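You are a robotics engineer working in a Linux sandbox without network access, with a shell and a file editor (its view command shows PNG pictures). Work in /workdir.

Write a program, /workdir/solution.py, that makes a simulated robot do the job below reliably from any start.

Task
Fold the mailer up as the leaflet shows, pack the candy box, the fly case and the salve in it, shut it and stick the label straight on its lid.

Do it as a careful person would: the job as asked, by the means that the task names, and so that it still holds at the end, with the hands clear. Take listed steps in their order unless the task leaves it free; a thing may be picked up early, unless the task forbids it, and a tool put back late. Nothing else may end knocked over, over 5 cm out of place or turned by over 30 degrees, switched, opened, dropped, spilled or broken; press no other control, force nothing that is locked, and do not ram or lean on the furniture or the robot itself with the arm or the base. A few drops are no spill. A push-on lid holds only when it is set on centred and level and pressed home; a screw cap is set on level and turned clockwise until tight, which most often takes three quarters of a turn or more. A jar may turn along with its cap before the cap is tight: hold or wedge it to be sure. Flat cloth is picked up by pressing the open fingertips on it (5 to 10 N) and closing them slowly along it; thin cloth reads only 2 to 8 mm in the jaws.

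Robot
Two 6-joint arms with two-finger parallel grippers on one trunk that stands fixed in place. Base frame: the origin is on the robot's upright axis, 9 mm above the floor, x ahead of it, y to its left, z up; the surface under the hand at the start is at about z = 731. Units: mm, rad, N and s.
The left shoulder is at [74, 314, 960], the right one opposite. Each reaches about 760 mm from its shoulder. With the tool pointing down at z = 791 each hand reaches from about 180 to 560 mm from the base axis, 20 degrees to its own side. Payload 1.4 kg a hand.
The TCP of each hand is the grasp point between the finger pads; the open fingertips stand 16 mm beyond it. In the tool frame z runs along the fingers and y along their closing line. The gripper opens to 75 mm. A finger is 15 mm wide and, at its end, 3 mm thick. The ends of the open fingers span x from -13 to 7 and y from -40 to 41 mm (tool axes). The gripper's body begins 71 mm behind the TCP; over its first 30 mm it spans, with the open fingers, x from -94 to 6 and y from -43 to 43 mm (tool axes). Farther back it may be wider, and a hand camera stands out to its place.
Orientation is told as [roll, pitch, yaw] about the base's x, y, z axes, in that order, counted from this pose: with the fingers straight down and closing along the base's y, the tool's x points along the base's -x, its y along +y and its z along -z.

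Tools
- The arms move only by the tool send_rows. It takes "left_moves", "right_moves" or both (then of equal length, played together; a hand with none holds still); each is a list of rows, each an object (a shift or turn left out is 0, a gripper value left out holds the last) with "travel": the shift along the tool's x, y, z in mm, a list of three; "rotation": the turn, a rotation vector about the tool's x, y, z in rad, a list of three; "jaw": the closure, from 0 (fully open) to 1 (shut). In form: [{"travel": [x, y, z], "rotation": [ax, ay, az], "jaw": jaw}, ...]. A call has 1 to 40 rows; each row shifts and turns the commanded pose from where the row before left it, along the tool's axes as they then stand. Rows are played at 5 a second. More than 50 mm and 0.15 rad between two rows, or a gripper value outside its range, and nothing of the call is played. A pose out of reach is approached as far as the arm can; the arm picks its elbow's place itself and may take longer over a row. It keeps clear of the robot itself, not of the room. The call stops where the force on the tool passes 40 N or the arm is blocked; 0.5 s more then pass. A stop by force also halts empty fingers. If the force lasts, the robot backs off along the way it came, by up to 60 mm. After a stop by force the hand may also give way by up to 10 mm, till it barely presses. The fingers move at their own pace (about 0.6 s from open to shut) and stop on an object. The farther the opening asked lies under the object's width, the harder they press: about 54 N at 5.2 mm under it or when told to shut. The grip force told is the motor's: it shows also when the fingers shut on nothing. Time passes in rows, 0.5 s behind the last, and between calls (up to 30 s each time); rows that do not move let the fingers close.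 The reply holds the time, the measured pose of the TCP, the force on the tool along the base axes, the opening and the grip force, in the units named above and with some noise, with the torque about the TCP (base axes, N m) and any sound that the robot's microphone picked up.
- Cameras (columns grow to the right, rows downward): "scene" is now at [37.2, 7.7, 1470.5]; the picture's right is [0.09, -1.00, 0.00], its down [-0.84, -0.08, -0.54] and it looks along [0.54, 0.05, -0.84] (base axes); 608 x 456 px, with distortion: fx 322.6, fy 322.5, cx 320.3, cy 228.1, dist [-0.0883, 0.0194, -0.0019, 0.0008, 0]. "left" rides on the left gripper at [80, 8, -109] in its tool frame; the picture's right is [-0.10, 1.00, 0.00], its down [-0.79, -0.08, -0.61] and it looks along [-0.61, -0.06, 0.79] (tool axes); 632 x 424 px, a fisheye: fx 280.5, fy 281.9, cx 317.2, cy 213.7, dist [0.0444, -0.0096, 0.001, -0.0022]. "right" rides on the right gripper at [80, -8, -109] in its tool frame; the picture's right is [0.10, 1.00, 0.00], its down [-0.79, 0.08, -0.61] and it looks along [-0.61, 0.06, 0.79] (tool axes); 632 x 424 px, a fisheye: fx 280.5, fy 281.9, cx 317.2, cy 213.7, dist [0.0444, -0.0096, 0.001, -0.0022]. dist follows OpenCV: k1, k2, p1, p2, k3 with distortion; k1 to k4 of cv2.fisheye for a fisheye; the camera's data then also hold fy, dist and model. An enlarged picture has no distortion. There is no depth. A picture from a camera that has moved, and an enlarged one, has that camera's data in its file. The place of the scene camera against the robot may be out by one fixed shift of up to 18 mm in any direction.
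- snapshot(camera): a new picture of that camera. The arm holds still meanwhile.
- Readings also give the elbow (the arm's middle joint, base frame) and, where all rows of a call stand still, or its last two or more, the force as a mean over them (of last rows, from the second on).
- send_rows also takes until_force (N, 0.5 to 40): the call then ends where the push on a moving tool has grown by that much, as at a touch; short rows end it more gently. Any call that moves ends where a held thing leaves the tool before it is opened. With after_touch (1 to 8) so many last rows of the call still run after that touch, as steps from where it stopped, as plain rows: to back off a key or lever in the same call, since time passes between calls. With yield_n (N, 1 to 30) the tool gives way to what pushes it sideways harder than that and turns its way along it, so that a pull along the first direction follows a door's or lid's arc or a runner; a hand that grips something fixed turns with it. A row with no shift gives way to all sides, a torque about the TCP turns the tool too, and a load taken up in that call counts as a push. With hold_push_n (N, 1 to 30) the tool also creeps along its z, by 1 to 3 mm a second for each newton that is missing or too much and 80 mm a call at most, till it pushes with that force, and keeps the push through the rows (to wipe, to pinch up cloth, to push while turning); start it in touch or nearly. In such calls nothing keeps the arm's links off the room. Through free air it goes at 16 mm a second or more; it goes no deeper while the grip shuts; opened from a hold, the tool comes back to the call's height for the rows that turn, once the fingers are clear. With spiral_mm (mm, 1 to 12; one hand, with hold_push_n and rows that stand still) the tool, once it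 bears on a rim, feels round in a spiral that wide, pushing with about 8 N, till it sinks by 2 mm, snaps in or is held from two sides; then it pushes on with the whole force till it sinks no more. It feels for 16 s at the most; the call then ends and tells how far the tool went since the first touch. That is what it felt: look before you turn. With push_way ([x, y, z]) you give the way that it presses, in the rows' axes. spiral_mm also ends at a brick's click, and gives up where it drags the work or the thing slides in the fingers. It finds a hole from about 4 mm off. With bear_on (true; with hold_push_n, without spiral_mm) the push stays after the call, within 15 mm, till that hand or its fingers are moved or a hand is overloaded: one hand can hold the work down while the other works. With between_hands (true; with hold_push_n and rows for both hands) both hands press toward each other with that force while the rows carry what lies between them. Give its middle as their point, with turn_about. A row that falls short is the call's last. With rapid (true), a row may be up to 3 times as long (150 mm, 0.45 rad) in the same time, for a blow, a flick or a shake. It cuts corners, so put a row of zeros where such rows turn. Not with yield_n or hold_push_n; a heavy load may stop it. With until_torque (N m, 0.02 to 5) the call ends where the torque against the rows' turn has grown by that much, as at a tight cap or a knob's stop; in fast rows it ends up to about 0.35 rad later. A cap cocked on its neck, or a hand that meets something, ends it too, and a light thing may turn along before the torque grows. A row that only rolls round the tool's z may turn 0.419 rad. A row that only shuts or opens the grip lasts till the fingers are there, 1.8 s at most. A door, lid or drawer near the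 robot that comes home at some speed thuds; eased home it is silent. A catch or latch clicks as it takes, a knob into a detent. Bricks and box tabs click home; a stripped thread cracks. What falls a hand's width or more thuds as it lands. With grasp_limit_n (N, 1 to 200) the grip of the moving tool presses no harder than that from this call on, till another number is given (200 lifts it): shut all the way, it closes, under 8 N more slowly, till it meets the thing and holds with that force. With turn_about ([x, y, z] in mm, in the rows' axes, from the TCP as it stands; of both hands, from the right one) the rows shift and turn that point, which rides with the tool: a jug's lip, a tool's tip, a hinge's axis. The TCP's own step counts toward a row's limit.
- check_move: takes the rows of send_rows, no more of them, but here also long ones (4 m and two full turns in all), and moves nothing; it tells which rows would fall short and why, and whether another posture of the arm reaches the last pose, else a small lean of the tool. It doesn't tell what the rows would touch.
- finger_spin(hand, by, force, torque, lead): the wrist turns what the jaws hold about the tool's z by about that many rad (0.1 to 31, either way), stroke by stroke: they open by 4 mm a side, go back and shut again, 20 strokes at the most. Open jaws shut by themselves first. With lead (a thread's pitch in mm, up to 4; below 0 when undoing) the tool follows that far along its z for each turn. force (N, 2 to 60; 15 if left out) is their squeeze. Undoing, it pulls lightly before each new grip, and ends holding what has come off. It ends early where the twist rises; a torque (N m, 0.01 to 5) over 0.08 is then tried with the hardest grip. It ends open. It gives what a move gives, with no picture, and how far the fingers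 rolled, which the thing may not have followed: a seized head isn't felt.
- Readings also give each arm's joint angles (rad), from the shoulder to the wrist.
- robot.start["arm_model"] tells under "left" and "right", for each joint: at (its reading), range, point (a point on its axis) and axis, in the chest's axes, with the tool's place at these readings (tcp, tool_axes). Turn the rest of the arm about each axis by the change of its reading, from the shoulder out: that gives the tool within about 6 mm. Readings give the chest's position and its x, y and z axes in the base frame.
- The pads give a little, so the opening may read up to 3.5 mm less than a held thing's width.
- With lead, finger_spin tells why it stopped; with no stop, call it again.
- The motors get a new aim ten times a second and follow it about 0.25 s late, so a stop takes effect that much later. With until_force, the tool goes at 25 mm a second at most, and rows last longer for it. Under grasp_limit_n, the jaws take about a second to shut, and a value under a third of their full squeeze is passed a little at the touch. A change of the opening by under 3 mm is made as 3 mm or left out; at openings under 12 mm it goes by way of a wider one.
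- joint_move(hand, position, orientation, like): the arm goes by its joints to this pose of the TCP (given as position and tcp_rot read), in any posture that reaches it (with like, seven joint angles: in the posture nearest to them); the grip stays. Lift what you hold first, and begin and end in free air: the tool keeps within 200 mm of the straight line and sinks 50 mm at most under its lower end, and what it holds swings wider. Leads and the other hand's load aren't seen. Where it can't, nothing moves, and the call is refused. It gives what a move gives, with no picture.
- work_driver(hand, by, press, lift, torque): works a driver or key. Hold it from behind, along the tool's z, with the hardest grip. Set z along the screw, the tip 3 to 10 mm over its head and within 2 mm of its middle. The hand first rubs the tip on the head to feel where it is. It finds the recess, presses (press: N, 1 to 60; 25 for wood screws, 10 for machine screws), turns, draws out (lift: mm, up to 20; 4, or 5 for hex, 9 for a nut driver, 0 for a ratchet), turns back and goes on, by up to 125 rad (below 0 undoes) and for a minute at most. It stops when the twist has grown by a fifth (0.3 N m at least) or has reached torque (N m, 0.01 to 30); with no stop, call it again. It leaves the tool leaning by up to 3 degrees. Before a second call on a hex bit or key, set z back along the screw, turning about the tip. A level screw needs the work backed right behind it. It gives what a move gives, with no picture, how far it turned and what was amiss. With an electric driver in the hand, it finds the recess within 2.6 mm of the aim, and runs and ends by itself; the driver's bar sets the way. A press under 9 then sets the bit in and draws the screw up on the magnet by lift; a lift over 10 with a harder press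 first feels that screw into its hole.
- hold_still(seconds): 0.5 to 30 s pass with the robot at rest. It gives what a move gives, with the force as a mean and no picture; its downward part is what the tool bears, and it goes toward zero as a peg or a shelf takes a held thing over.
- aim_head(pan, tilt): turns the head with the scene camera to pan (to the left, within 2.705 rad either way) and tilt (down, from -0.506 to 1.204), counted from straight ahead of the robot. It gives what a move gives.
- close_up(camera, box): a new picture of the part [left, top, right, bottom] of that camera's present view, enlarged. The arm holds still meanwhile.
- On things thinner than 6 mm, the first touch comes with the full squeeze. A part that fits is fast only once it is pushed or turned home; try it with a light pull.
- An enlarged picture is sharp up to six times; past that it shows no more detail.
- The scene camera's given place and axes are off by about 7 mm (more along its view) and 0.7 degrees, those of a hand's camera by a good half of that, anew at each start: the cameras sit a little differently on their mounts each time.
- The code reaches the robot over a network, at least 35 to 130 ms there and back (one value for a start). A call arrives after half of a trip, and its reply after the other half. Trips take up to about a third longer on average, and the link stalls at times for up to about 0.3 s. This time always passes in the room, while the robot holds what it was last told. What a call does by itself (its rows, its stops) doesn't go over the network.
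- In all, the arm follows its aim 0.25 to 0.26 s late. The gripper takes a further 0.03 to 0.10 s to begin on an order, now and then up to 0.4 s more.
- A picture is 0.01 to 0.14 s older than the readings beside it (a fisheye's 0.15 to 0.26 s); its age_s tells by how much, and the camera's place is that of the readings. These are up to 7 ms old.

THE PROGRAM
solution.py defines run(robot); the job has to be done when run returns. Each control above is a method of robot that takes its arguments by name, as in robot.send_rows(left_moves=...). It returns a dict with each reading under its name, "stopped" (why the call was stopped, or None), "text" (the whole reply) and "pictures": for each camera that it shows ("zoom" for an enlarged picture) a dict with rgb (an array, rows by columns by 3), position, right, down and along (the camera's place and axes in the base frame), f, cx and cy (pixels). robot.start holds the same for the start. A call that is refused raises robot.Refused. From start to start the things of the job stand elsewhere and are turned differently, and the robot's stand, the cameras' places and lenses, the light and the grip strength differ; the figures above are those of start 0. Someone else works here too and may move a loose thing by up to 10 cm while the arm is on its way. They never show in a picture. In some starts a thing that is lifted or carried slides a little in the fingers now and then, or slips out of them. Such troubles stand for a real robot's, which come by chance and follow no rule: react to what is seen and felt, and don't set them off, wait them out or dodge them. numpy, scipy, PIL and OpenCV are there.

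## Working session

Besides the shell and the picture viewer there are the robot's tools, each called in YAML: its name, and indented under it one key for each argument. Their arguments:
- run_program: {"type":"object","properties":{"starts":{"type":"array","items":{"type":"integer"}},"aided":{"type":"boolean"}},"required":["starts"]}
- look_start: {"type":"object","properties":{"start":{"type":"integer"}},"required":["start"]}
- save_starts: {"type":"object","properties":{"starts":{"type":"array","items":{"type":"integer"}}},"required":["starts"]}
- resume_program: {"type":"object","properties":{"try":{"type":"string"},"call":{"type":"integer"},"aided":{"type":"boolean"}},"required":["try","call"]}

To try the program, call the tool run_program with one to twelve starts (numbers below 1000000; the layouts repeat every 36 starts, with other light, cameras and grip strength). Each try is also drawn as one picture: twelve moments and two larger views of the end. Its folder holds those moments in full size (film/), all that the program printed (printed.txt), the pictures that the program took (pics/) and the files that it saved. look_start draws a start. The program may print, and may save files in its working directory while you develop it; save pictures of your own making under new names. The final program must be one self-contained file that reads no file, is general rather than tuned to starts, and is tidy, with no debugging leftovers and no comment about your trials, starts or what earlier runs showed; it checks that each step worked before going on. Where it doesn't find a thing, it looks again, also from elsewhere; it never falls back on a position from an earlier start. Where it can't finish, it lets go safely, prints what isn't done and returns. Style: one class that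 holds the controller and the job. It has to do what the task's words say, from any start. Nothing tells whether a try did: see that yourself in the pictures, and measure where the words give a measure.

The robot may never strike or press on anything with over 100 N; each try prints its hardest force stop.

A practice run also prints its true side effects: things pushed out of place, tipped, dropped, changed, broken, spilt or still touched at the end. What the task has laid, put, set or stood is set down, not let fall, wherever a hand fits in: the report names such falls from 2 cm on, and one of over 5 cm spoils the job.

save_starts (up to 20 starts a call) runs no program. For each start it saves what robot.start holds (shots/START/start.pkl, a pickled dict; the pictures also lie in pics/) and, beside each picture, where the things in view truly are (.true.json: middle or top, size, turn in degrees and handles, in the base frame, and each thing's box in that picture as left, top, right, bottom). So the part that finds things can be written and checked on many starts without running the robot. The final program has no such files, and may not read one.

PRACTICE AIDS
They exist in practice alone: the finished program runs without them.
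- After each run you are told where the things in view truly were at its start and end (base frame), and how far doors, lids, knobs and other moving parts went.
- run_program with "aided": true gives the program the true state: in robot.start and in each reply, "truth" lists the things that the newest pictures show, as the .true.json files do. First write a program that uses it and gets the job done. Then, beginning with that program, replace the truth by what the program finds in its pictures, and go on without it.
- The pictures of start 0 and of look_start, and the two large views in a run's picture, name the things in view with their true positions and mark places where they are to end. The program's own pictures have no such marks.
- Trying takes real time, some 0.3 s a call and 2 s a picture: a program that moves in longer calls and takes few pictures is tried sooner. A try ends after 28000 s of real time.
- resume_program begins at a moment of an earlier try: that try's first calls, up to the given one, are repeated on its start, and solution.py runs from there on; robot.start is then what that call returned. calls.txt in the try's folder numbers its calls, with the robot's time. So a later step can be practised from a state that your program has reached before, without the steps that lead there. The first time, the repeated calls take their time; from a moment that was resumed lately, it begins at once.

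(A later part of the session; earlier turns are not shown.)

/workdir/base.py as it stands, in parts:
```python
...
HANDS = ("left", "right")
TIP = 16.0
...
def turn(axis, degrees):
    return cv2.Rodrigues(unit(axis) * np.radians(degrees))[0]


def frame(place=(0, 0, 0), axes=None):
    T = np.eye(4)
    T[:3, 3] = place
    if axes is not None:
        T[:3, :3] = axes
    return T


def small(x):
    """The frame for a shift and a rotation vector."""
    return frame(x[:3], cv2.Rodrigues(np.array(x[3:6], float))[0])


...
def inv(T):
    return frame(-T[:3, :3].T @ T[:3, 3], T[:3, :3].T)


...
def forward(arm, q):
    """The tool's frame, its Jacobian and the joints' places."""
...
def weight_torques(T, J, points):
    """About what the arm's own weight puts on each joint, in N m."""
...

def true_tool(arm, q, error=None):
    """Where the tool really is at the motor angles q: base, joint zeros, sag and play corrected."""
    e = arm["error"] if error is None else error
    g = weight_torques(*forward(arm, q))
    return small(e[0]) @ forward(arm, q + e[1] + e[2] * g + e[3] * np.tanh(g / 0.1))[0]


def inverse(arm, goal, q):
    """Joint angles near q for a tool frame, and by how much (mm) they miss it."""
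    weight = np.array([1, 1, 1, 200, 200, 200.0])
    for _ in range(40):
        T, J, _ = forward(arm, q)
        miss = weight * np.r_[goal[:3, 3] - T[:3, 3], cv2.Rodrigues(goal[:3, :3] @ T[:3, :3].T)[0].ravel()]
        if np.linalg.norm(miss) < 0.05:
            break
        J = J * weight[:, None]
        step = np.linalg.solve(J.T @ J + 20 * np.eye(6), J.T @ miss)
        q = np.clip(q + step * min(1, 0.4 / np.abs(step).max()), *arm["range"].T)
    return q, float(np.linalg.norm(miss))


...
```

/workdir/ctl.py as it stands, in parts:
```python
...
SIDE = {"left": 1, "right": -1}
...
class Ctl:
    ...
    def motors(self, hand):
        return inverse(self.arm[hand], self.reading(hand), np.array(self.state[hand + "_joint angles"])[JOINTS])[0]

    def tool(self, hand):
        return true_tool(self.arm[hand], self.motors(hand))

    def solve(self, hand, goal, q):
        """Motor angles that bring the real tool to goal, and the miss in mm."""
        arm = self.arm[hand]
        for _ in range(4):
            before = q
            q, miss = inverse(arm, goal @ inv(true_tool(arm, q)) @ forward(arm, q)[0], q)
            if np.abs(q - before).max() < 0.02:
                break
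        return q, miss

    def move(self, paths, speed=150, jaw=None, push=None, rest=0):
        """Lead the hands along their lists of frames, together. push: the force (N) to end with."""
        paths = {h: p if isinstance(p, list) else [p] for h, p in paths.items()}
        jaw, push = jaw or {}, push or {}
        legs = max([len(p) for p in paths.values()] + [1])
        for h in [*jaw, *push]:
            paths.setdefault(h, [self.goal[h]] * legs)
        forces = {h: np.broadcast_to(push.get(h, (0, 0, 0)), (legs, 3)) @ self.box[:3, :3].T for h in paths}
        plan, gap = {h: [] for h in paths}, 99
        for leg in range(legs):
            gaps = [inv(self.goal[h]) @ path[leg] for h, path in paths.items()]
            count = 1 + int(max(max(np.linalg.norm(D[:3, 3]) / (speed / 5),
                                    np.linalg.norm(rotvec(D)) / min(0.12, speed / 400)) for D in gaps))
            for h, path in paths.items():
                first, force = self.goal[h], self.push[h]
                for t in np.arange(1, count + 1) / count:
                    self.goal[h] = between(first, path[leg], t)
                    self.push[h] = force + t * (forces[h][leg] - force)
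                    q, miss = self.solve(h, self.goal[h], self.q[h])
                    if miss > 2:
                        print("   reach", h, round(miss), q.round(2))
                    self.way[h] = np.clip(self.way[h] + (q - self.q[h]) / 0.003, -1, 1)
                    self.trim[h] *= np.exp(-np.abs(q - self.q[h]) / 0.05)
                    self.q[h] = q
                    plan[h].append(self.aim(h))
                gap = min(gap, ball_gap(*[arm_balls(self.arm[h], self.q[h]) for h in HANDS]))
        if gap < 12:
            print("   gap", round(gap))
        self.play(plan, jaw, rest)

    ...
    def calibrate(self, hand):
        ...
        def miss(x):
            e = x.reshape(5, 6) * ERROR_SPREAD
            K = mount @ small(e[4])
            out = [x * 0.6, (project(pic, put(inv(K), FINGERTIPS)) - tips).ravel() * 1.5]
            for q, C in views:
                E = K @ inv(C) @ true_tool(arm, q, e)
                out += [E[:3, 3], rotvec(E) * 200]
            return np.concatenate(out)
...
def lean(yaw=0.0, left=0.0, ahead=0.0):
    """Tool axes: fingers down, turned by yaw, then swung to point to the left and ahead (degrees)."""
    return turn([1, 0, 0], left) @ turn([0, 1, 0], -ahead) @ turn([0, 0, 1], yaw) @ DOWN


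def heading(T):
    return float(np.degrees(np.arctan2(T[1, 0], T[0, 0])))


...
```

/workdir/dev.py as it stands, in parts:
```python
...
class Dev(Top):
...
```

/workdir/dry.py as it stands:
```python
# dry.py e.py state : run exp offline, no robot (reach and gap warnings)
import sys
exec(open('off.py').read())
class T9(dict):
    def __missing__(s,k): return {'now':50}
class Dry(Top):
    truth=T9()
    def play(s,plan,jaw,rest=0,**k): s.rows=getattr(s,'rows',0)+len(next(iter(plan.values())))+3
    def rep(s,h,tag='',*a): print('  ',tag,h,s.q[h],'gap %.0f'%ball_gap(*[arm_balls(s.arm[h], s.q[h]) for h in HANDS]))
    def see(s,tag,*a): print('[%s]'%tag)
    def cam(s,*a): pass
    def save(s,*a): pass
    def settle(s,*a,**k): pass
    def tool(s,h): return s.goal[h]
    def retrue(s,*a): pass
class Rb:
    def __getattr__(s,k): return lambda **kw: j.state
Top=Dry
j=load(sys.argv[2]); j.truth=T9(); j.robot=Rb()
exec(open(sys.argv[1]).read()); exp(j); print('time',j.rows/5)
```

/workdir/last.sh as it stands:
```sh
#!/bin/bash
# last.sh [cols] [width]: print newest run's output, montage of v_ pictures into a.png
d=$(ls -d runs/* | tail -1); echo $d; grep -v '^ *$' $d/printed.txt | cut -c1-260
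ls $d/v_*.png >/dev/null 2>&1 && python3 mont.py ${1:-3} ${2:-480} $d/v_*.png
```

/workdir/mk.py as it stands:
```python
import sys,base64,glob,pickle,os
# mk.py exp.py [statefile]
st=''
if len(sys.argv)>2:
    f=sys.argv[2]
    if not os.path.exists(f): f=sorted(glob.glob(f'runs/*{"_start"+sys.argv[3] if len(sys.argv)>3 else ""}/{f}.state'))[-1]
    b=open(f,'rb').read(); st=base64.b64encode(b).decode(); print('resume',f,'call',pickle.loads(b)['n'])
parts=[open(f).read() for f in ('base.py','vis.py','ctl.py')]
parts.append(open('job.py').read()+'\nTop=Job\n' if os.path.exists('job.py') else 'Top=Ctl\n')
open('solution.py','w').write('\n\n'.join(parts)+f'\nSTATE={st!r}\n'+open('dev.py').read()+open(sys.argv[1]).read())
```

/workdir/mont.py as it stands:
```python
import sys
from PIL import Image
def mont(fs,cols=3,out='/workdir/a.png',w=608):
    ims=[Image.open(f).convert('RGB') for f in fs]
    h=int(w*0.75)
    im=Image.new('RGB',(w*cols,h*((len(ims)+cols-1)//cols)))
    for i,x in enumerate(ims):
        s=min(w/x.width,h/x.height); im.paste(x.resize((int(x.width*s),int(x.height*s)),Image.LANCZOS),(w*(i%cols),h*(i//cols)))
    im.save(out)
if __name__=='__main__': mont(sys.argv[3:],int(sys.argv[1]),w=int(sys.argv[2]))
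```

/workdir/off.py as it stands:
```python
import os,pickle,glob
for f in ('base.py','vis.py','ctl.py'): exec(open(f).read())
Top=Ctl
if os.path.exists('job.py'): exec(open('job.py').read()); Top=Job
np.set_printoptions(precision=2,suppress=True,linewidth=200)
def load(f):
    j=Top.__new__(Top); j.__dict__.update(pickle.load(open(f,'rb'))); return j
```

```bash
cd /workdir && ./last.sh 5 320
```

```text
runs/020_start1
   edge left tip [-100.7   43.4    1.7] goal [-109.   40.    0.] F [-12.6   4.9   8.8] w 0.0 dq [ 43.  -4.   8. 140. -95.  41.]
   10 left tip [-21.2  21.6  64.3] goal [-72.  40.  46.] F [-1.   0.8  1.1] w 0.0 dq [ 15.  18. -15.   1.  26.   3.]
[lift] t=154 [389.0, -9.0, 750.0] -83.0 0 
   edge left tip [-96.3  39.4   1.7] goal [-109.   40.   -0.] F [-10.5   3.3   5.8] w 0.0 dq [ 39.  11.  -4. 123. -91.  37.]
   10 left tip [-23.7  19.4  58.5] goal [-72.  40.  46.] F [ 0.3 -1.  -0.3] w 0.0 dq [ 17.  21. -22.   5.  34.  15.]
[lift] t=162 [390.0, -9.0, 750.0] -84.0 0 
   edge left tip [-92.5  38.1   1.1] goal [-109.   40.   -0.] F [-13.1   2.4   6.6] w 0.0 dq [  51.   17.    4.  156. -121.   44.]
   13 left tip [-20.2  19.   56.3] goal [-72.  40.  46.] F [-2.5  1.5  0.1] w 0.0 dq [ 15.  21. -25.  14.  29.   4.]
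[lift] t=170 [397.0, -6.0, 750.0] -87.0 0 
```

```bash
cd /workdir
cat > e.py <<'E'
def exp(j):
    L,R='left','right'
    A=lean(-50,-35,5); B=lean(0,0,0); tp=(0,3,16); X=-80; H=(-65,40)
    j.move({L:frame([0,0,110])@j.goal[L],R:frame([0,0,30])@j.goal[R]})
    j.move({L:j.at([-60,150,110],A),R:j.at([X,-142,40],B,tp)})
    j.move({L:[j.at([*H,80],A),j.at([*H,6],A)]},speed=100)
    j.move({L:j.at([*H,1.5],A)},speed=20,push={L:(0,0,-4)})
    j.move({},push={L:(0,-2,-18)})
    d=lambda f,z=0:(0,f,z)
    for F in (7,9,6):
        j.move({R:j.at([X,-142,20],B,tp)})
        j.move({R:j.at([X,-141,6],B,tp)},speed=60)
        j.move({R:j.at([X,-140,0],B,tp)},speed=20,push={R:(0,0,-1)})
        j.move({R:j.at([X,-136.5,0],B,tp)},speed=6,push={R:d(F)}); j.rep(R,'edge',tp)
        P=[(-134,15),(-125,32),(-112,40),(-105,35)]
        j.move({R:[j.at([X,y,z],B,tp) for y,z in P]},speed=40,push={R:[d(f) for f in (F,F,4,2)]})
        j.rep(R,F,tp); j.see('lift',70,(-70,-90,20))
        if j.truth['mailer right front ear']['now']>8: break
    else: return
    def at(a,r=36): return j.at([X,-90-r*np.cos(np.radians(a))-3*np.sin(np.radians(a)),1.5+r*np.sin(np.radians(a))-3*np.cos(np.radians(a))],B,tp)
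    def back(a):
        j.move({R:[at(b) for b in np.r_[np.arange(a,15,-15),15]]},speed=70); j.see('rel',70,(-70,-90,20))
    back(60)
    for a,hold in ((90,0),(90,0),(90,25),(120,0),(150,0),(178,0),(178,20)):
        an=np.r_[np.arange(30,a,15),a]
        j.move({R:[at(b) for b in an]},speed=70,push={R:[d(2.5*np.sin(np.radians(b)),4*np.cos(np.radians(b))) for b in an]}); j.rep(R,a,tp)
        if hold: j.state=j.robot.hold_still(seconds=hold); j.rep(R,a,tp)
        j.see('in%d'%a,70,(-70,-90,20)); back(a)
    j.state=j.robot.hold_still(seconds=25); j.see('rel',130,(-50,0,30))
    j.save('a')
E
python dry.py e.py runs/014_start1/a.state | grep -E "^   (gap|reach)"; python mk.py e.py runs/014_start1/a.state
```

```text
resume runs/014_start1/a.state call 104
```

resume_program:
  try: "014_start1"
  call: 104
  aided: true

```text
start 1: the program ran to its end; ended at 265 s after 45 calls; force stops 0; side effects: gift mailer front is still touched; picture: runs/021_start1/film.png
truly, at the start (base frame, mm): mailer middle [334.0, -14.0, 750.0], turned -82.0 degrees; candy box middle [303.0, 291.0, 757.0], turned 119.0 degrees; mailer inside top [338.0, -13.0, 752.0], turned -82.0 degrees; fly case middle [405.0, 400.0, 757.0], turned 48.0 degrees; salve middle [405.0, 266.0, 757.0], turned -130.0 degrees; label middle [383.0, -327.0, 824.0], turned -67.0 degrees; mailer front wall middle [255.0, -25.0, 750.0], turned to 0.0 degrees (shut 90.0, open 0.0); mailer left inner wall middle [307.0, 170.0, 750.0], turned to -0.0 degrees (shut 90.0, open 0.0); mailer right front ear middle [272.0, -137.0, 750.0], turned to -0.0 degrees (shut 90.0, open 0.0); mailer left wall top middle [312.0, 139.0, 750.0], turned to -0.0 degrees (shut 90.0, open 0.0);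 mailer right outer wall middle [352.0, -135.0, 750.0], turned to -0.0 degrees (shut 90.0, open 0.0); mailer left outer wall middle [317.0, 107.0, 750.0], turned to -0.0 degrees (shut 90.0, open 0.0); mailer right wall top middle [356.0, -167.0, 750.0], turned to -0.0 degrees (shut 90.0, open 0.0); mailer left front ear middle [240.0, 86.0, 750.0], turned to -0.0 degrees (shut 90.0, open 0.0); mailer left back ear middle [396.0, 109.0, 750.0], turned to 0.0 degrees (shut 90.0, open 0.0); mailer back wall middle [414.0, -2.0, 750.0], turned to -0.0 degrees (shut 90.0, open 0.0)
truly, at the end (base frame, mm): mailer middle [387.0, -12.0, 750.0], turned -81.0 degrees; candy box middle [303.0, 291.0, 757.0], turned 119.0 degrees; mailer inside top [391.0, -12.0, 752.0], turned -81.0 degrees; fly case middle [405.0, 400.0, 757.0], turned 48.0 degrees; salve middle [405.0, 266.0, 757.0], turned -130.0 degrees; label middle [383.0, -327.0, 824.0], turned -67.0 degrees; mailer right front ear middle [322.0, -108.0, 772.0], turned to 103.7 degrees (shut 90.0, open 0.0); mailer front wall middle [308.0, -25.0, 750.0], turned to -0.0 degrees (shut 90.0, open 0.0); mailer left front ear middle [291.0, 86.0, 750.0], turned to 0.0 degrees (shut 90.0, open 0.0); mailer right outer wall middle [407.0, -133.0, 750.0], turned to 0.0 degrees (shut 90.0, open 0.0); mailer right wall top middle [412.0, -165.0, 750.0], turned to -0.0 degrees (shut 90.0, open 0.0); mailer left outer wall middle [368.0, 109.0, 750.0], turned to 0.2 degrees (shut 90.0, open 0.0); mailer right inner wall middle [417.0, -196.0, 750.0], turned to -0.0 degrees (shut 90.0, open 0.0); mailer left wall top middle [363.0, 139.0, 753.0], turned to 54.6 degrees (shut 90.0, open 0.0); mailer left inner wall middle [361.0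, 155.0, 781.0], turned to 5.7 degrees (shut 90.0, open 0.0); mailer back wall middle [467.0, 1.0, 750.0], turned to -0.0 degrees (shut 90.0, open 0.0)
truly, parts that move: mailer front wall turns from 90 (shut) to 0 (open) degrees: 0 at the start, 0 to 0 on the way, -0 at the end; mailer left inner wall turns from 90 (shut) to 0 (open) degrees: -0 at the start, -0 to 5.8 on the way, 5.7 at the end; mailer right front ear turns from 90 (shut) to 0 (open) degrees: -0 at the start, -0 to 172 on the way, 103.7 at the end; mailer left wall top turns from 90 (shut) to 0 (open) degrees: -0 at the start, -0 to 54.7 on the way, 54.6 at the end; mailer right outer wall turns from 90 (shut) to 0 (open) degrees: -0 at the start, -0 to -0 on the way, 0 at the end; mailer left outer wall turns from 90 (shut) to 0 (open) degrees: -0 at the start, -0 to 0.2 on the way, 0.2 at the end; mailer right wall top turns from 90 (shut) to 0 (open) degrees: -0 at the start, -0 to -0 on the way, -0 at the end; mailer left front ear turns from 90 (shut) to 0 (open) degrees: -0 at the start, -0 to -0 on the way, 0 at the end
```

```bash
cd /workdir && ./last.sh 5 320
```

```text
runs/021_start1
   edge right tip [ -82.5 -137.4   -0.4] goal [ -80.  -136.5   -0. ] F [-2.3 -9.2  2.3] w 0.0 dq [-34.  -9.  23.  55.  97. -38.]
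   7 right tip [ -82.2 -109.6   42.6] goal [ -80. -105.   35.] F [-2.1 -5.4  4.6] w 0.0 dq [-17. -29.   5.  66.  34. -30.]
[lift] t=153 [387.0, -12.0, 750.0] -81.0 0 Lt=55 Li=6 Rfe=69
[rel] t=155 [387.0, -12.0, 750.0] -81.0 0 Lt=55 Li=6 Rfe=14
   90 right tip [-82.7 -96.9  42.3] goal [-80.  -93.   37.5] F [-2.5 -3.9  3. ] w 0.0 dq [-11. -14.  -2.  57.  53. -23.]
[in90] t=157 [387.0, -12.0, 750.0] -81.0 0 Lt=55 Li=6 Rfe=90
[rel] t=159 [387.0, -12.0, 750.0] -81.0 0 Lt=55 Li=6 Rfe=33
   90 right tip [-79.3 -88.3  38.1] goal [-80.  -93.   37.5] F [-4.  -3.6  0.8] w 0.0 dq [ -9. -14.  16.   4.  20. -16.]
[in90] t=162 [387.0, -12.0, 750.0] -81.0 0 Lt=55 Li=6 Rfe=98
[rel] t=164 [387.0, -12.0, 750.0] -81.0 0 Lt=55 Li=6 Rfe=36
   90 right tip [-78.2 -87.   38.1] goal [-80.  -93.   37.5] F [-3.  -4.1  0.5] w 0.0 dq [ -9. -14.  15.  -1.  16. -16.]
   90 right tip [-78.3 -86.9  38.3] goal [-80.  -93.   37.5] F [-2.4 -3.3  0.1] w 0.0 dq [ -9. -15.  15.  -0.  16. -16.]
[in90] t=191 [387.0, -12.0, 750.0] -81.0 0 Lt=55 Li=6 Rfe=100
[rel] t=194 [387.0, -12.0, 750.0] -81.0 0 Lt=55 Li=6 Rfe=58
   120 right tip [-77.6 -69.3  32.5] goal [-80.  -74.6  34.2] F [-2.4 -2.6  0.3] w 0.0 dq [-11. -15.  11.   4.  10. -14.]
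[in120] t=196 [387.0, -12.0, 750.0] -81.0 0 Lt=55 Li=6 Rfe=128
[rel] t=199 [387.0, -12.0, 750.0] -81.0 0 Lt=55 Li=6 Rfe=66
   150 right tip [-78.7 -57.6  17.9] goal [-80.  -60.3  22.1] F [-0.7 -2.1  2.1] w 0.0 dq [-12. -19.  14.   8.  -3. -12.]
[in150] t=202 [387.0, -12.0, 750.0] -81.0 0 Lt=55 Li=6 Rfe=156
[rel] t=204 [387.0, -12.0, 750.0] -81.0 0 Lt=55 Li=6 Rfe=82
   178 right tip [-78.6 -54.7   6.9] goal [-80.  -54.1   5.8] F [-1.1 -2.6  6.8] w 0.0 dq [-10. -39.   6.  12. -10. -16.]
[in178] t=208 [387.0, -12.0, 750.0] -81.0 0 Lt=55 Li=6 Rfe=172
[rel] t=211 [387.0, -12.0, 750.0] -81.0 0 Lt=55 Li=6 Rfe=92
   178 right tip [-79.3 -54.2   7. ] goal [-80.  -54.1   5.8] F [-1.8 -3.1  6.1] w 0.0 dq [ -9. -39.   6.  14. -11. -15.]
   178 right tip [-79.3 -54.1   7.1] goal [-80.  -54.1   5.8] F [-0.4 -3.   5.5] w 0.0 dq [ -9. -39.   7.  13. -13. -15.]
[in178] t=235 [387.0, -12.0, 750.0] -81.0 0 Lt=55 Li=6 Rfe=172
[rel] t=238 [387.0, -12.0, 750.0] -81.0 0 Lt=55 Li=6 Rfe=104
[rel] t=264 [387.0, -12.0, 750.0] -81.0 0 Lt=55 Li=6 Rfe=104
SAVED a call 149
```

```bash
cd /workdir
cat > e.py <<'E'
def exp(j):
    L,R='left','right'
    A=lean(-50,-35,5); B=lean(0,0,0); tp=(0,3,16); X=-80; H=(70,40)
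    d=lambda f,z=0:(0,f,z)
    def at(a,r=36,o=3): return j.at([X,-90-r*np.cos(np.radians(a))-o*np.sin(np.radians(a)),1.5+r*np.sin(np.radians(a))-o*np.cos(np.radians(a))],B,tp)
    j.move({R:[j.at([X,-125,65],B,tp),j.at([X,-62,65],B,tp),at(135)]})
    for a in (70,40,5):
        an=np.r_[np.arange(120,a,-15),a]
        j.move({R:[at(b,36,-4) for b in an]},speed=70,push={R:[d(-1*np.sin(np.radians(b)),-2*np.cos(np.radians(b))) for b in an]}); j.rep(R,a,tp); j.see('rev',70,(X,-90,20))
        j.move({R:[at(b,36,-4) for b in an[::-1]]+[at(135)]},speed=70); j.see('rel',70,(X,-90,20))
    j.move({R:[j.at([X,-62,65],B,tp),j.at([X,-145,65],B,tp),j.at([X,-145,10],B,tp),at(15)]})
    def back(a):
        j.move({R:[at(b) for b in np.r_[np.arange(a,15,-15),15]]},speed=70); j.see('rel',70,(X,-90,20))
    def fold(a,hold):
        an=np.r_[np.arange(30,a,15),a]
        j.move({R:[at(b) for b in an]},speed=70,push={R:[d(2*np.sin(np.radians(b)),3*np.cos(np.radians(b))) for b in an]}); j.rep(R,a,tp)
        while hold>0: j.state=j.robot.hold_still(seconds=min(30,hold)); hold-=30
        j.see('in%d'%a,70,(X,-90,20)); back(a)
    fold(90,0); fold(150,0)
    X=80
    j.move({L:[frame([0,0,20])@j.goal[L],j.at([*H,30],A),j.at([*H,6],A)],R:[j.at([-80,-140,20],B,tp),j.at([X,-142,20],B,tp),j.at([X,-144,6],B,tp)]},speed=100)
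    j.move({L:j.at([*H,1.5],A),R:j.at([X,-143,0],B,tp)},speed=20,push={L:(0,0,-4),R:(0,0,-1)})
    j.move({},push={L:(0,-2,-18)})
    F=7
    j.move({R:j.at([X,-139,0],B,tp)},speed=6,push={R:d(F)}); j.rep(R,'edge',tp)
    P=[(-134,15),(-125,32),(-112,40),(-105,35)]
    j.move({R:[j.at([X,y,z],B,tp) for y,z in P]},speed=40,push={R:[d(f) for f in (F,F,4,2)]})
    j.rep(R,F,tp); j.see('lift',70,(X,-90,20))
    if j.truth['mailer right back ear']['now']<8: return
    back(60)
    for hold in (0,5,10,30,90): fold(90,hold)
    j.save('a')
E
python dry.py e.py runs/021_start1/a.state | grep -E "^   (gap|reach)"; python mk.py e.py runs/021_start1/a.state
```

```text
resume runs/021_start1/a.state call 149
```

resume_program:
  try: "021_start1"
  call: 149
  aided: true

```text
start 1: the program ran to its end; ended at 466 s after 56 calls; force stops 0; side effects: gift mailer back is still touched; gift mailer right back ear is still touched; picture: runs/022_start1/film.png
truly, at the start (base frame, mm): mailer middle [334.0, -14.0, 750.0], turned -82.0 degrees; candy box middle [303.0, 291.0, 757.0], turned 119.0 degrees; mailer inside top [338.0, -13.0, 752.0], turned -82.0 degrees; fly case middle [405.0, 400.0, 757.0], turned 48.0 degrees; salve middle [405.0, 266.0, 757.0], turned -130.0 degrees; label middle [383.0, -327.0, 824.0], turned -67.0 degrees; mailer front wall middle [255.0, -25.0, 750.0], turned to 0.0 degrees (shut 90.0, open 0.0); mailer left inner wall middle [307.0, 170.0, 750.0], turned to -0.0 degrees (shut 90.0, open 0.0); mailer right front ear middle [272.0, -137.0, 750.0], turned to -0.0 degrees (shut 90.0, open 0.0); mailer left wall top middle [312.0, 139.0, 750.0], turned to -0.0 degrees (shut 90.0, open 0.0); mailer right outer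 wall middle [352.0, -135.0, 750.0], turned to -0.0 degrees (shut 90.0, open 0.0); mailer left outer wall middle [317.0, 107.0, 750.0], turned to -0.0 degrees (shut 90.0, open 0.0); mailer right wall top middle [356.0, -167.0, 750.0], turned to -0.0 degrees (shut 90.0, open 0.0); mailer left front ear middle [240.0, 86.0, 750.0], turned to -0.0 degrees (shut 90.0, open 0.0); mailer left back ear middle [396.0, 109.0, 750.0], turned to 0.0 degrees (shut 90.0, open 0.0); mailer back wall middle [414.0, -2.0, 750.0], turned to -0.0 degrees (shut 90.0, open 0.0)
truly, at the end (base frame, mm): mailer middle [388.0, -13.0, 750.0], turned -81.0 degrees; candy box middle [303.0, 291.0, 757.0], turned 119.0 degrees; mailer inside top [392.0, -13.0, 752.0], turned -81.0 degrees; fly case middle [405.0, 400.0, 757.0], turned 48.0 degrees; salve middle [405.0, 266.0, 757.0], turned -130.0 degrees; mailer right back ear middle [484.0, -112.0, 754.0], turned to 10.5 degrees (shut 90.0, open 0.0); mailer back wall middle [468.0, -1.0, 750.0], turned to -0.0 degrees (shut 90.0, open 0.0); mailer left back ear middle [449.0, 110.0, 750.0], turned to 0.0 degrees (shut 90.0, open 0.0); mailer right outer wall middle [407.0, -134.0, 750.0], turned to 0.0 degrees (shut 90.0, open 0.0); mailer right wall top middle [412.0, -166.0, 750.0], turned to -0.0 degrees (shut 90.0, open 0.0); mailer right lid wing middle [562.0, -90.0, 750.0], turned to 0.0 degrees (shut 90.0, open 0.0); mailer left outer wall middle [370.0, 108.0, 750.0], turned to 0.1 degrees (shut 90.0, open 0.0); mailer right inner wall middle [417.0, -197.0, 750.0], turned to -0.0 degrees (shut 90.0, open 0.0); mailer left lid wing middle [530.0, 113.0, 750.0], turned to 0.0 degrees (shut 90.0, open 0.0); mailer lid middle [546.0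, 11.0, 750.0], turned to 0.0 degrees (shut 90.0, open 0.0); mailer left wall top middle [365.0, 138.0, 753.0], turned to 54.5 degrees (shut 90.0, open 0.0)
truly, parts that move: mailer front wall turns from 90 (shut) to 0 (open) degrees: 0 at the start, 0 to 0 on the way, -0 at the end; mailer left inner wall turns from 90 (shut) to 0 (open) degrees: -0 at the start, -0 to 5.8 on the way, 5.7 at the end; mailer right front ear turns from 90 (shut) to 0 (open) degrees: -0 at the start, -0 to 172 on the way, 72.5 at the end; mailer left wall top turns from 90 (shut) to 0 (open) degrees: -0 at the start, -0 to 54.7 on the way, 54.5 at the end; mailer right outer wall turns from 90 (shut) to 0 (open) degrees: -0 at the start, -0 to -0 on the way, 0 at the end; mailer left outer wall turns from 90 (shut) to 0 (open) degrees: -0 at the start, -0 to 0.2 on the way, 0.1 at the end; mailer right wall top turns from 90 (shut) to 0 (open) degrees: -0 at the start, -0 to -0 on the way, -0 at the end; mailer left front ear turns from 90 (shut) to 0 (open) degrees: -0 at the start, -0 to -0 on the way, 0 at the end
```

```bash
cd /workdir && ./last.sh 5 320
```

```text
runs/022_start1
   70 right tip [ -83.1 -104.1   33.5] goal [-80.  -98.6  36.7] F [0.5 1.2 0.6] w 0.0 dq [ 2. 12.  1. -0. -9.  1.]
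[rev] t=268 [387.0, -12.0, 750.0] -81.0 0 Lt=55 Li=6 Rfe=65
[rel] t=271 [387.0, -12.0, 750.0] -81.0 0 Lt=55 Li=6 Rfe=84
   40 right tip [ -82.7 -119.5   23.5] goal [ -80.  -115.    27.7] F [-0.1  1.8  0.6] w 0.0 dq [ 4. -8.  1.  0. -5.  4.]
[rev] t=273 [387.0, -12.0, 750.0] -81.0 0 Lt=55 Li=6 Rfe=36
[rel] t=276 [387.0, -12.0, 750.0] -81.0 0 Lt=55 Li=6 Rfe=67
   5 right tip [ -81.7 -128.7    4.9] goal [ -80.  -125.5    8.6] F [-1.   0.1  2.3] w 0.0 dq [  3. -12.  -6.  10.   1.   7.]
[rev] t=278 [387.0, -12.0, 750.0] -81.0 0 Lt=55 Li=6 Rfe=4
[rel] t=281 [387.0, -12.0, 750.0] -81.0 0 Lt=55 Li=6 Rfe=35
   90 right tip [-79.  -88.5  36.8] goal [-80.  -93.   37.5] F [-3.6 -3.8 -0.8] w 0.0 dq [ -7. -15.  21. -11.  15. -14.]
[in90] t=286 [387.0, -12.0, 750.0] -81.0 0 Lt=55 Li=6 Rfe=99
[rel] t=288 [387.0, -12.0, 750.0] -81.0 0 Lt=55 Li=6 Rfe=57
   150 right tip [-78.  -58.9  18.5] goal [-80.  -60.3  22.1] F [-1.4 -1.   1.2] w 0.0 dq [-10. -18.  14.   5.   3. -18.]
[in150] t=291 [387.0, -12.0, 750.0] -81.0 0 Lt=55 Li=6 Rfe=154
[rel] t=294 [387.0, -12.0, 750.0] -81.0 0 Lt=55 Li=6 Rfe=72
   edge right tip [  79.  -136.9   -0.6] goal [  80. -139.   -0.] F [-1.6 -8.2  0.9] w 0.0 dq [-45. -14.  26.  22.  89. -40.]
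   7 right tip [ 80.9 -96.3  36.1] goal [  80. -105.   35.] F [-1.5 -0.7  0.4] w 0.0 dq [ -3. -23.  25.  -4.  14. -13.]
[lift] t=304 [388.0, -13.0, 750.0] -81.0 0 Lt=55 Rbe=28
[rel] t=306 [388.0, -13.0, 750.0] -81.0 0 Rbe=14
   90 right tip [ 81.  -84.   40.4] goal [ 80.  -93.   37.5] F [-5.5 -3.5  0.7] w 0.0 dq [ -5. -41.  53. -38.  11. -11.]
[in90] t=308 [388.0, -13.0, 750.0] -81.0 0 Lt=55 Rbe=21
[rel] t=310 [388.0, -13.0, 750.0] -81.0 0 Rbe=11
   90 right tip [ 82.9 -84.2  40.5] goal [ 80.  -93.   37.5] F [-0.5 -0.6  0. ] w 0.0 dq [ -6. -23.  18. -18.  12. -15.]
[in90] t=318 [388.0, -13.0, 750.0] -81.0 0 Lt=55 Rbe=21
[rel] t=320 [388.0, -13.0, 750.0] -81.0 0 Rbe=13
   90 right tip [ 82.2 -84.3  40.3] goal [ 80.  -93.   37.5] F [-6.3 -3.5  0.4] w 0.0 dq [ -5. -25.  22. -19.  14.  -8.]
[in90] t=332 [388.0, -13.0, 750.0] -81.0 0 Lt=54 Rbe=21
[rel] t=335 [388.0, -13.0, 750.0] -81.0 0 Rbe=7
   90 right tip [ 81.4 -84.4  39.7] goal [ 80.  -93.   37.5] F [-7.5 -5.4 -0.9] w 0.0 dq [ -6. -31.  37. -28.  12. -11.]
[in90] t=368 [388.0, -13.0, 750.0] -81.0 0 Lt=54 Rbe=20
[rel] t=370 [388.0, -13.0, 750.0] -81.0 0 Rbe=7
   90 right tip [ 84.1 -83.4  42.5] goal [ 80.  -93.   37.5] F [-3.6 -1.9  0.9] w 0.0 dq [ -5. -30.  22. -23.  13. -13.]
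[in90] t=464 [388.0, -13.0, 750.0] -81.0 0 Lt=54 Rbe=19
[rel] t=466 [388.0, -13.0, 750.0] -81.0 0 Rbe=10
SAVED a call 205
```

```bash
cd /workdir
python - <<'E'
exec(open('/workdir/off.py').read())
np.set_printoptions(precision=4)
j=load('runs/014_start1/a.state')
for h in HANDS: print(j.arm[h]['error'])
h='left'; B=lean(-90,-30,0); tp=(5,3,16)
q=j.solve(h,j.at([-109,40,0],B,tp),j.q[h])[0]
T,J,P=forward(j.arm[h],q); print(weight_torques(T,J,P), J[:3].T@[-11,0,0]/1000)
E
cat an2.py | head -70
```

```text
[[22.3258 -5.2676  4.7421 -0.0019 -0.013  -0.0116]
 [-0.0003  0.0073  0.0003  0.0437  0.0189  0.0353]
 [ 0.      0.      0.0015  0.005   0.0018  0.    ]
 [-0.     -0.     -0.      0.0025  0.0035  0.0005]
 [-3.7079  1.7706  3.5423 -0.0036 -0.0018  0.0007]]
[[16.5549 -0.2906  8.0146  0.0036 -0.0141 -0.0107]
 [-0.0024  0.0103  0.002  -0.0058 -0.0306 -0.0549]
 [ 0.      0.0003  0.0015  0.0046  0.0005  0.    ]
 [ 0.     -0.     -0.      0.003   0.0043  0.0004]
 [ 5.257   2.7904 -3.9257 -0.0025 -0.0008 -0.0033]]
[0.     7.2961 3.9964 1.0111 0.1462 0.0008] [ 3.2444  1.2852  2.9544  1.5565 -1.5126  0.4804]
exec(open('base.py').read()); exec(open('vis.py').read())
import pickle
np.set_printoptions(precision=2,suppress=True,linewidth=200)
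ALL=pickle.load(open('cal_all.pkl','rb'))
def grav(arm,q):
    T,J,P=forward(arm,q); ax=J[3:].T
    ms=[(1.5,(P[1]+P[2])/2,1),(1.0,(P[2]+P[3])/2,2),(0.45,P[4],3),(0.4,P[5],4),(0.7,put(T,[-40,0,-90]),5)]
    tau=np.zeros(6)
    for m,c,k in ms:
        for j in range(k+1): tau[j]+=ax[j]@np.cross((c-P[j])/1000,[0,0,-9.8*m])
    return tau
for s,D in ALL.items():
  for h in HANDS:
    arm=D['arms'][h]; L=[d for d in D['data'] if d['h']==h and d['n']>0.9*d['nn'] and d['n']>80]
    for d in L:
        d['q']=np.array(d['r'][h+'_joint angles'])[JOINTS]; d['g']=grav(arm,d['q']); d['dq']=d['qc']-d['q']
        d['F']=forward(arm,d['q'])[0]
    print(s,h,len(L),'fk-read',np.abs([d['F'][:3,3]-d['H'][:3,3] for d in L]).max(0), 'mount',(inv(L[0]['H'])@L[0]['C'])[:3,3])
    for name,use in (('off+mount',[1,1,0,0,0,0]),('+sag',[1,1,1,0,0,0]),('+gsign',[1,1,1,1,0,0]),('+dq',[1,1,1,0,1,0]),('+base',[1,1,1,0,0,1]),('all',[1]*6)):
        def res(x):
            x=x.reshape(6,6)*np.array(use)[:,None]; out=[]
            for d in L:
                q=d['q']+np.radians(x[0]+x[2]*d['g']+x[3]*np.tanh(d['g']/0.1)+x[4]*d['dq']*100)
                C=small(np.r_[x[5,:3],np.radians(x[5,3:])])@forward(arm,q)[0]@inv(d['F'])@d['C']@small(np.r_[x[1,:3],np.radians(x[1,3:])])
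                K=inv(d['C'])@d['H']; E=inv(d['Ct']@K)@C@K
                out.append(np.r_[E[:3,3],np.degrees(rotvec(E))*2])
            return np.r_[np.ravel(out),x.ravel()*0.05]
        f=least_squares(res,np.zeros(36)); r=f.fun[:-36].reshape(-1,6)
        print('   ',name,r.std(0), f.x.reshape(6,6)[:3].ravel() if name=='+sag' else '')
    if s==4: print(f.x.reshape(6,6))
```

```bash
cd /workdir && python - <<'E'
s=open('base.py').read()
a=s.index("def true_tool"); b=s.index("def inverse")
s=s[:a]+'''FLEX = np.array([1.5, 1.0, 1.5, 5, 5, 5]) / 1000
PLAY = 0.003


def true_tool(arm, q, push=None, error=None):
    """Where the tool really is at the motor angles q: base, joint zeros, sag and play corrected."""
    e = arm["error"] if error is None else error
    T, J, points = forward(arm, q)
    g = weight_torques(T, J, points)
    q = q + e[1] + e[2] * g + e[3] * np.tanh(g / 0.1)
    if push is not None:
        load = -J[:3].T @ push / 1000
        q = q + FLEX * load + PLAY * (np.tanh((g + load) / 0.1) - np.tanh(g / 0.1))
    return small(e[0]) @ forward(arm, q)[0]


'''+s[b:]
open('base.py','w').write(s)
s=open('ctl.py').read()
s=s.replace("true_tool(arm, q, e)","true_tool(arm, q, error=e)")
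s=s.replace("return true_tool(self.arm[hand], self.motors(hand))",'return true_tool(self.arm[hand], self.motors(hand), -np.array(self.state[hand + "_wrist_force"]) * self.push[hand].any())')
s=s.replace("def solve(self, hand, goal, q):","def solve(self, hand, goal, q, push=None):").replace("goal @ inv(true_tool(arm, q))","goal @ inv(true_tool(arm, q, push))")
s=s.replace("self.solve(h, self.goal[h], self.q[h])","self.solve(h, self.goal[h], self.q[h], self.push[h])")
open('ctl.py','w').write(s)
E
cat > e.py <<'E'
def exp(j):
    L,R='left','right'
    A=lean(70,42,-5); tp=(5,3,16); Y=35; H=(35,-15); B=lean(-90,-30,5)
    j.move({L:frame([0,0,110])@j.goal[L],R:frame([0,0,30])@j.goal[R]})
    j.move({L:j.at([-114,Y,110],B,tp),R:j.at([*H,30],A)})
    j.move({R:j.at([*H,6],A)},speed=80)
    j.move({R:j.at([*H,1.5],A)},speed=20,push={R:(0,0,-4)})
    j.move({},push={R:(-5,0,-24)})
    def at(a,r=42,o=3): return j.at([-51.5-r*np.cos(np.radians(a))-o*np.sin(np.radians(a)),Y,1.5+r*np.sin(np.radians(a))-o*np.cos(np.radians(a))],B,tp)
    def force(a,ax,t): c,s=np.cos(np.radians(a)),np.sin(np.radians(a)); return (ax*c+t*s,0,-ax*s+t*c)
    F=14
    j.move({L:j.at([-115,Y,20],B,tp)})
    j.move({L:j.at([-114,Y,6],B,tp)},speed=60)
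    j.move({L:j.at([-112.5,Y,-1],B,tp)},speed=20,push={L:(0,0,-1)}); j.rep(L,'down',tp)
    j.move({L:j.at([-109,Y,-1],B,tp)},speed=6,push={L:(F,0,0)}); j.rep(L,'edge',tp)
    for a in (6,6,12,12,20,30,45):
        j.move({L:at(a,57.5)},speed=60,push={L:force(a,F,min(7,a*.6))}); j.rep(L,a,tp); j.see('lift',90,(-70,0,30))
        if j.truth['mailer front wall']['now']<a/4: break
    j.state=j.robot.hold_still(seconds=4); j.see('lift',90,(-70,0,30))
    j.move({L:at(a,57.5)}); j.move({L:at(a,70)}); j.see('rel',90,(-70,0,30))
    j.save('up')
E
python dry.py e.py runs/014_start1/a.state | grep -E "^   (gap|reach)"; python mk.py e.py runs/014_start1/a.state
```

```text
resume runs/014_start1/a.state call 104
```

resume_program:
  try: "014_start1"
  call: 104
  aided: true

```text
start 1: the program ran to its end; ended at 160 s after 16 calls; force stops 0; side effects: gift mailer is still touched; picture: runs/023_start1/film.png
truly, at the start (base frame, mm): mailer middle [334.0, -14.0, 750.0], turned -82.0 degrees; candy box middle [303.0, 291.0, 757.0], turned 119.0 degrees; mailer inside top [338.0, -13.0, 752.0], turned -82.0 degrees; fly case middle [405.0, 400.0, 757.0], turned 48.0 degrees; salve middle [405.0, 266.0, 757.0], turned -130.0 degrees; label middle [383.0, -327.0, 824.0], turned -67.0 degrees; mailer front wall middle [255.0, -25.0, 750.0], turned to 0.0 degrees (shut 90.0, open 0.0); mailer left inner wall middle [307.0, 170.0, 750.0], turned to -0.0 degrees (shut 90.0, open 0.0); mailer right front ear middle [272.0, -137.0, 750.0], turned to -0.0 degrees (shut 90.0, open 0.0); mailer left wall top middle [312.0, 139.0, 750.0], turned to -0.0 degrees (shut 90.0, open 0.0); mailer right outer wall middle [352.0, -135.0, 750.0], turned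 to -0.0 degrees (shut 90.0, open 0.0); mailer left outer wall middle [317.0, 107.0, 750.0], turned to -0.0 degrees (shut 90.0, open 0.0); mailer right wall top middle [356.0, -167.0, 750.0], turned to -0.0 degrees (shut 90.0, open 0.0); mailer left front ear middle [240.0, 86.0, 750.0], turned to -0.0 degrees (shut 90.0, open 0.0); mailer left back ear middle [396.0, 109.0, 750.0], turned to 0.0 degrees (shut 90.0, open 0.0); mailer back wall middle [414.0, -2.0, 750.0], turned to -0.0 degrees (shut 90.0, open 0.0)
truly, at the end (base frame, mm): mailer middle [392.0, -9.0, 750.0], turned -84.0 degrees; candy box middle [303.0, 291.0, 757.0], turned 119.0 degrees; mailer inside top [396.0, -9.0, 752.0], turned -84.0 degrees; fly case middle [405.0, 400.0, 757.0], turned 48.0 degrees; salve middle [405.0, 266.0, 757.0], turned -130.0 degrees; label middle [383.0, -327.0, 824.0], turned -67.0 degrees; mailer back wall middle [472.0, -1.0, 750.0], turned to 0.0 degrees (shut 90.0, open 0.0); mailer front wall middle [312.0, -18.0, 750.0], turned to 0.0 degrees (shut 90.0, open 0.0); mailer left front ear middle [301.0, 94.0, 750.0], turned to 0.0 degrees (shut 90.0, open 0.0); mailer right back ear middle [482.0, -113.0, 750.0], turned to 0.1 degrees (shut 90.0, open 0.0); mailer right outer wall middle [405.0, -131.0, 750.0], turned to 0.1 degrees (shut 90.0, open 0.0); mailer lid middle [551.0, 7.0, 750.0], turned to -0.0 degrees (shut 90.0, open 0.0); mailer right wall top middle [408.0, -163.0, 751.0], turned to 0.0 degrees (shut 90.0, open 0.0); mailer right front ear middle [325.0, -129.0, 750.0], turned to 0.0 degrees (shut 90.0, open 0.0); mailer left back ear middle [459.0, 111.0, 750.0], turned to 0.1 degrees (shut 90.0, open 0.0); mailer right lid wing middle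 [562.0, -95.0, 750.0], turned to 0.0 degrees (shut 90.0, open 0.0)
truly, parts that move: mailer front wall turns from 90 (shut) to 0 (open) degrees: 0 at the start, 0 to 0 on the way, 0 at the end; mailer left inner wall turns from 90 (shut) to 0 (open) degrees: -0 at the start, -0 to 5.8 on the way, 5.8 at the end; mailer right front ear turns from 90 (shut) to 0 (open) degrees: -0 at the start, -0 to -0 on the way, 0 at the end; mailer left wall top turns from 90 (shut) to 0 (open) degrees: -0 at the start, -0 to 54.7 on the way, 54.4 at the end; mailer right outer wall turns from 90 (shut) to 0 (open) degrees: -0 at the start, -0 to 0.1 on the way, 0.1 at the end; mailer left outer wall turns from 90 (shut) to 0 (open) degrees: -0 at the start, -0 to 0.2 on the way, 0.2 at the end; mailer right wall top turns from 90 (shut) to 0 (open) degrees: -0 at the start, -0 to -0 on the way, 0 at the end; mailer left front ear turns from 90 (shut) to 0 (open) degrees: -0 at the start, -0 to -0 on the way, 0 at the end
```

```bash
cd /workdir && ./last.sh 5 320
```

```text
runs/023_start1
   down left tip [-116.7   35.     2.2] goal [-112.5   35.    -1. ] F [-3.6  3.7 13.9] w 0.0 dq [ 14. -21. -37.  62.  19.  11.]
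   edge left tip [-106.6   41.    -0.3] goal [-109.   35.   -1.] F [-19.    6.4  12.6] w 0.0 dq [  70.    1.   23.  204. -178.   64.]
   6 left tip [-33.5  27.5  28.7] goal [-109.    35.     4.5] F [ 0.3  1.  -2.5] w 0.0 dq [ 11.  46.  -8.  90. -39.  17.]
[lift] t=152 [392.0, -9.0, 750.0] -84.0 0 Lt=54
[lift] t=157 [392.0, -9.0, 750.0] -84.0 0 Lt=54
[rel] t=160 [392.0, -9.0, 750.0] -84.0 0 
SAVED up call 120
```

```bash
cd /workdir
cat > job.py <<'E'
def polar(hinge, angle, r, off=0.0):
    """(outward, up) of a point r along a flap at this angle, off behind its inner face."""
    c, s = np.cos(np.radians(angle)), np.sin(np.radians(angle))
    return hinge + r * c + off * s, 1.5 + r * s - off * c


def steps(a, b, step=15):
    return np.linspace(a, b, 2 + int(abs(b - a) / step))[1:]


class Job(Ctl):
    def pose(self, hand, point, tilt=(0, 0, 0), tip=(0, 0, TIP)):
        """A tool frame, written for the left hand and mirrored for the right. tilt: yaw, inward, ahead."""
        s = SIDE[hand]
        return self.at(np.multiply(point, [1, s, 1]), lean(-s * tilt[0], -s * tilt[1], tilt[2]), np.multiply(tip, [1, s, 1]))

    def go(self, hand, points, tilt=(0, 0, 0), tip=(0, 0, TIP), speed=120, push=(0, 0, 0), jaw=None, rest=0):
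        points = np.atleast_2d(points)
        tilts = np.broadcast_to(tilt, points.shape)
        self.move({hand: [self.pose(hand, p, t, tip) for p, t in zip(points, tilts)]}, speed,
                  None if jaw is None else {hand: jaw}, {hand: np.multiply(push, [1, SIDE[hand], 1])}, rest)

    def wait(self, seconds):
        self.state = self.robot.hold_still(seconds=seconds)

    def press(self, hand, x, y, tilt, force=20):
        self.go(hand, [(x, y, 30), (x, y, 7)], tilt, jaw=0)
        self.go(hand, [(x, y, 1.5)] * 3, tilt, speed=20, push=[(0, 0, -4), (0, 0, -force / 2), (0, 0, -force)])

    def lift_edge(self, hand, x, hinge, length, ahead=0):
        tilt, tip = (0, 0, ahead), (0, -3, TIP)
        edge = hinge + length
        self.go(hand, [(x, edge + 5, 25), (x, edge + 4.5, 6)], tilt, tip, 80, jaw=0)
        self.go(hand, (x, edge + 3.5, -0.5), tilt, tip, 20, (0, 0, -1)); self.rep(hand, 'down')
        self.go(hand, (x, edge, -0.5), tilt, tip, 6, (0, -7, 0)); self.rep(hand, 'edge')
        angles = [10, 22, 36, 50]
        self.go(hand, [(x, *polar(hinge, a, length, 2)) for a in angles], tilt, tip, 50,
                [(0, *np.subtract(polar(0, a, -6.5, -min(2.5, a / 6)), (0, 1.5))) for a in angles], rest=6)
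        self.rep(hand, 'up'); self.see('up', 130)
        self.go(hand, [(x, *polar(hinge, 50, length + d, 2)) for d in (0, 20)], tilt, tip, 60)

    def fold_flap(self, hand, x, hinge, length, angle, ahead=0, hold=0, force=2.5):
        tilt, tip = (0, 0, ahead), (0, -3, TIP)
        path = [(x, hinge + length + 8, 25), (x, hinge + length + 5, 5)]
        path += [(x, y, max(z - 16, 5)) for y, z in (polar(hinge, a, length, 3) for a in (20, 35, 50, 65))]
        angles = steps(70, angle)
        path += [(x, *polar(hinge, a, length - 13, 3)) for a in angles]
        push = [(0, 0, 0)] * 3 + [(0, -force / 2, 0)] * 3
        push += [(0, -force * np.sin(np.radians(a)), force * np.cos(np.radians(a))) for a in angles]
        self.go(hand, path, tilt, tip, 70, push, rest=5 * hold)
E
cat > e.py <<'E'
def exp(j):
    L,R='left','right'
    j.move({L:frame([0,0,110])@j.goal[L],R:frame([0,0,30])@j.goal[R]})
    j.retrue()
    j.press(R,0,0,(60,40,5))
    for e,x,a0,a1,top in ((1,74,0,45,65),(-1,-76,15,-20,42)):
        j.go(L,(x,142,90))
        j.lift_edge(L,x,90,46.5); j.see('rel',130)
        j.fold_flap(L,x,90,46.5,115,hold=1); j.see('fold',130)
        j.go(L,[(x,90,60),(e*85,100,60)],[(0,0,0),(0,0,a0)]); j.see('rel',130)
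        j.go(L,(e*85,100,60),(0,0,a0),jaw=60)
        j.go(L,(e*85,100,20),(0,0,a0),speed=60)
        j.go(L,(e*85,91.5,20),(0,0,a0),speed=15,jaw=0,rest=2); j.rep(L,'pinch'); j.see('pinch',130)
        an=steps(0,top,8)
        P=[(e*u,91.5,z) for u,z in (polar(51.5,a,33.5,-18.5) for a in an)]
        j.go(L,P,[(0,0,a0+(a1-a0)*a/top) for a in an],speed=40,push=[(-e*4*np.sin(np.radians(a+30)),0,4*np.cos(np.radians(a+30))) for a in an],rest=15); j.rep(L,'pull'); j.see('pull',130)
        j.go(L,P[-1],(0,0,a1)); j.go(L,P[-1],(0,0,a1),jaw=60); j.see('open',130)
        j.go(L,np.add(P[-1],(-e*20,20,60)),(0,0,a1)); j.see('rel',130)
        j.save('w%d'%e)
E
cat >> dev.py <<'E'
def retrue(s):
    s.see('true'); t=s.truth; m=t['mailer']
    T=frame(m['centre'],turn([0,0,1],m['yaw']+90))
    if not hasattr(s,'W'): s.W=W0
    s.box=s.W@T; s.box[2,3]=(s.W@frame([0,0,Z0]))[2,3]
Dev.retrue=retrue
E
python - <<'E'
exec(open('/workdir/off.py').read())
j=load('runs/006_start1/cal.state'); print(j.box,heading(j.box))
W=j.box@inv(frame([334,-14,750],turn([0,0,1],8.3)))
open('dev.py','a').write('W0=np.array(%s); Z0=750\n'%W.round(5).tolist())
j=load('runs/014_start1/a.state'); print(j.box,heading(j.box), inv(W)@j.box)
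E
python dry.py e.py runs/014_start1/a.state | grep -E "^   (gap|reach)"; python mk.py e.py runs/014_start1/a.state
```

```text
[[  0.99  -0.14   0.   333.17]
 [  0.14   0.99   0.   -19.5 ]
 [  0.     0.     1.   755.99]
 [  0.     0.     0.     1.  ]] 7.9482277951769555
[[  0.99  -0.15   0.   383.25]
 [  0.15   0.99   0.   -13.44]
 [  0.     0.     1.   755.99]
 [  0.     0.     0.     1.  ]] 8.617151297138838 [[  0.99  -0.16   0.   384.05]
 [  0.16   0.99   0.    -7.63]
 [  0.     0.     1.   750.  ]
 [  0.     0.     0.     1.  ]]
resume runs/014_start1/a.state call 104
```

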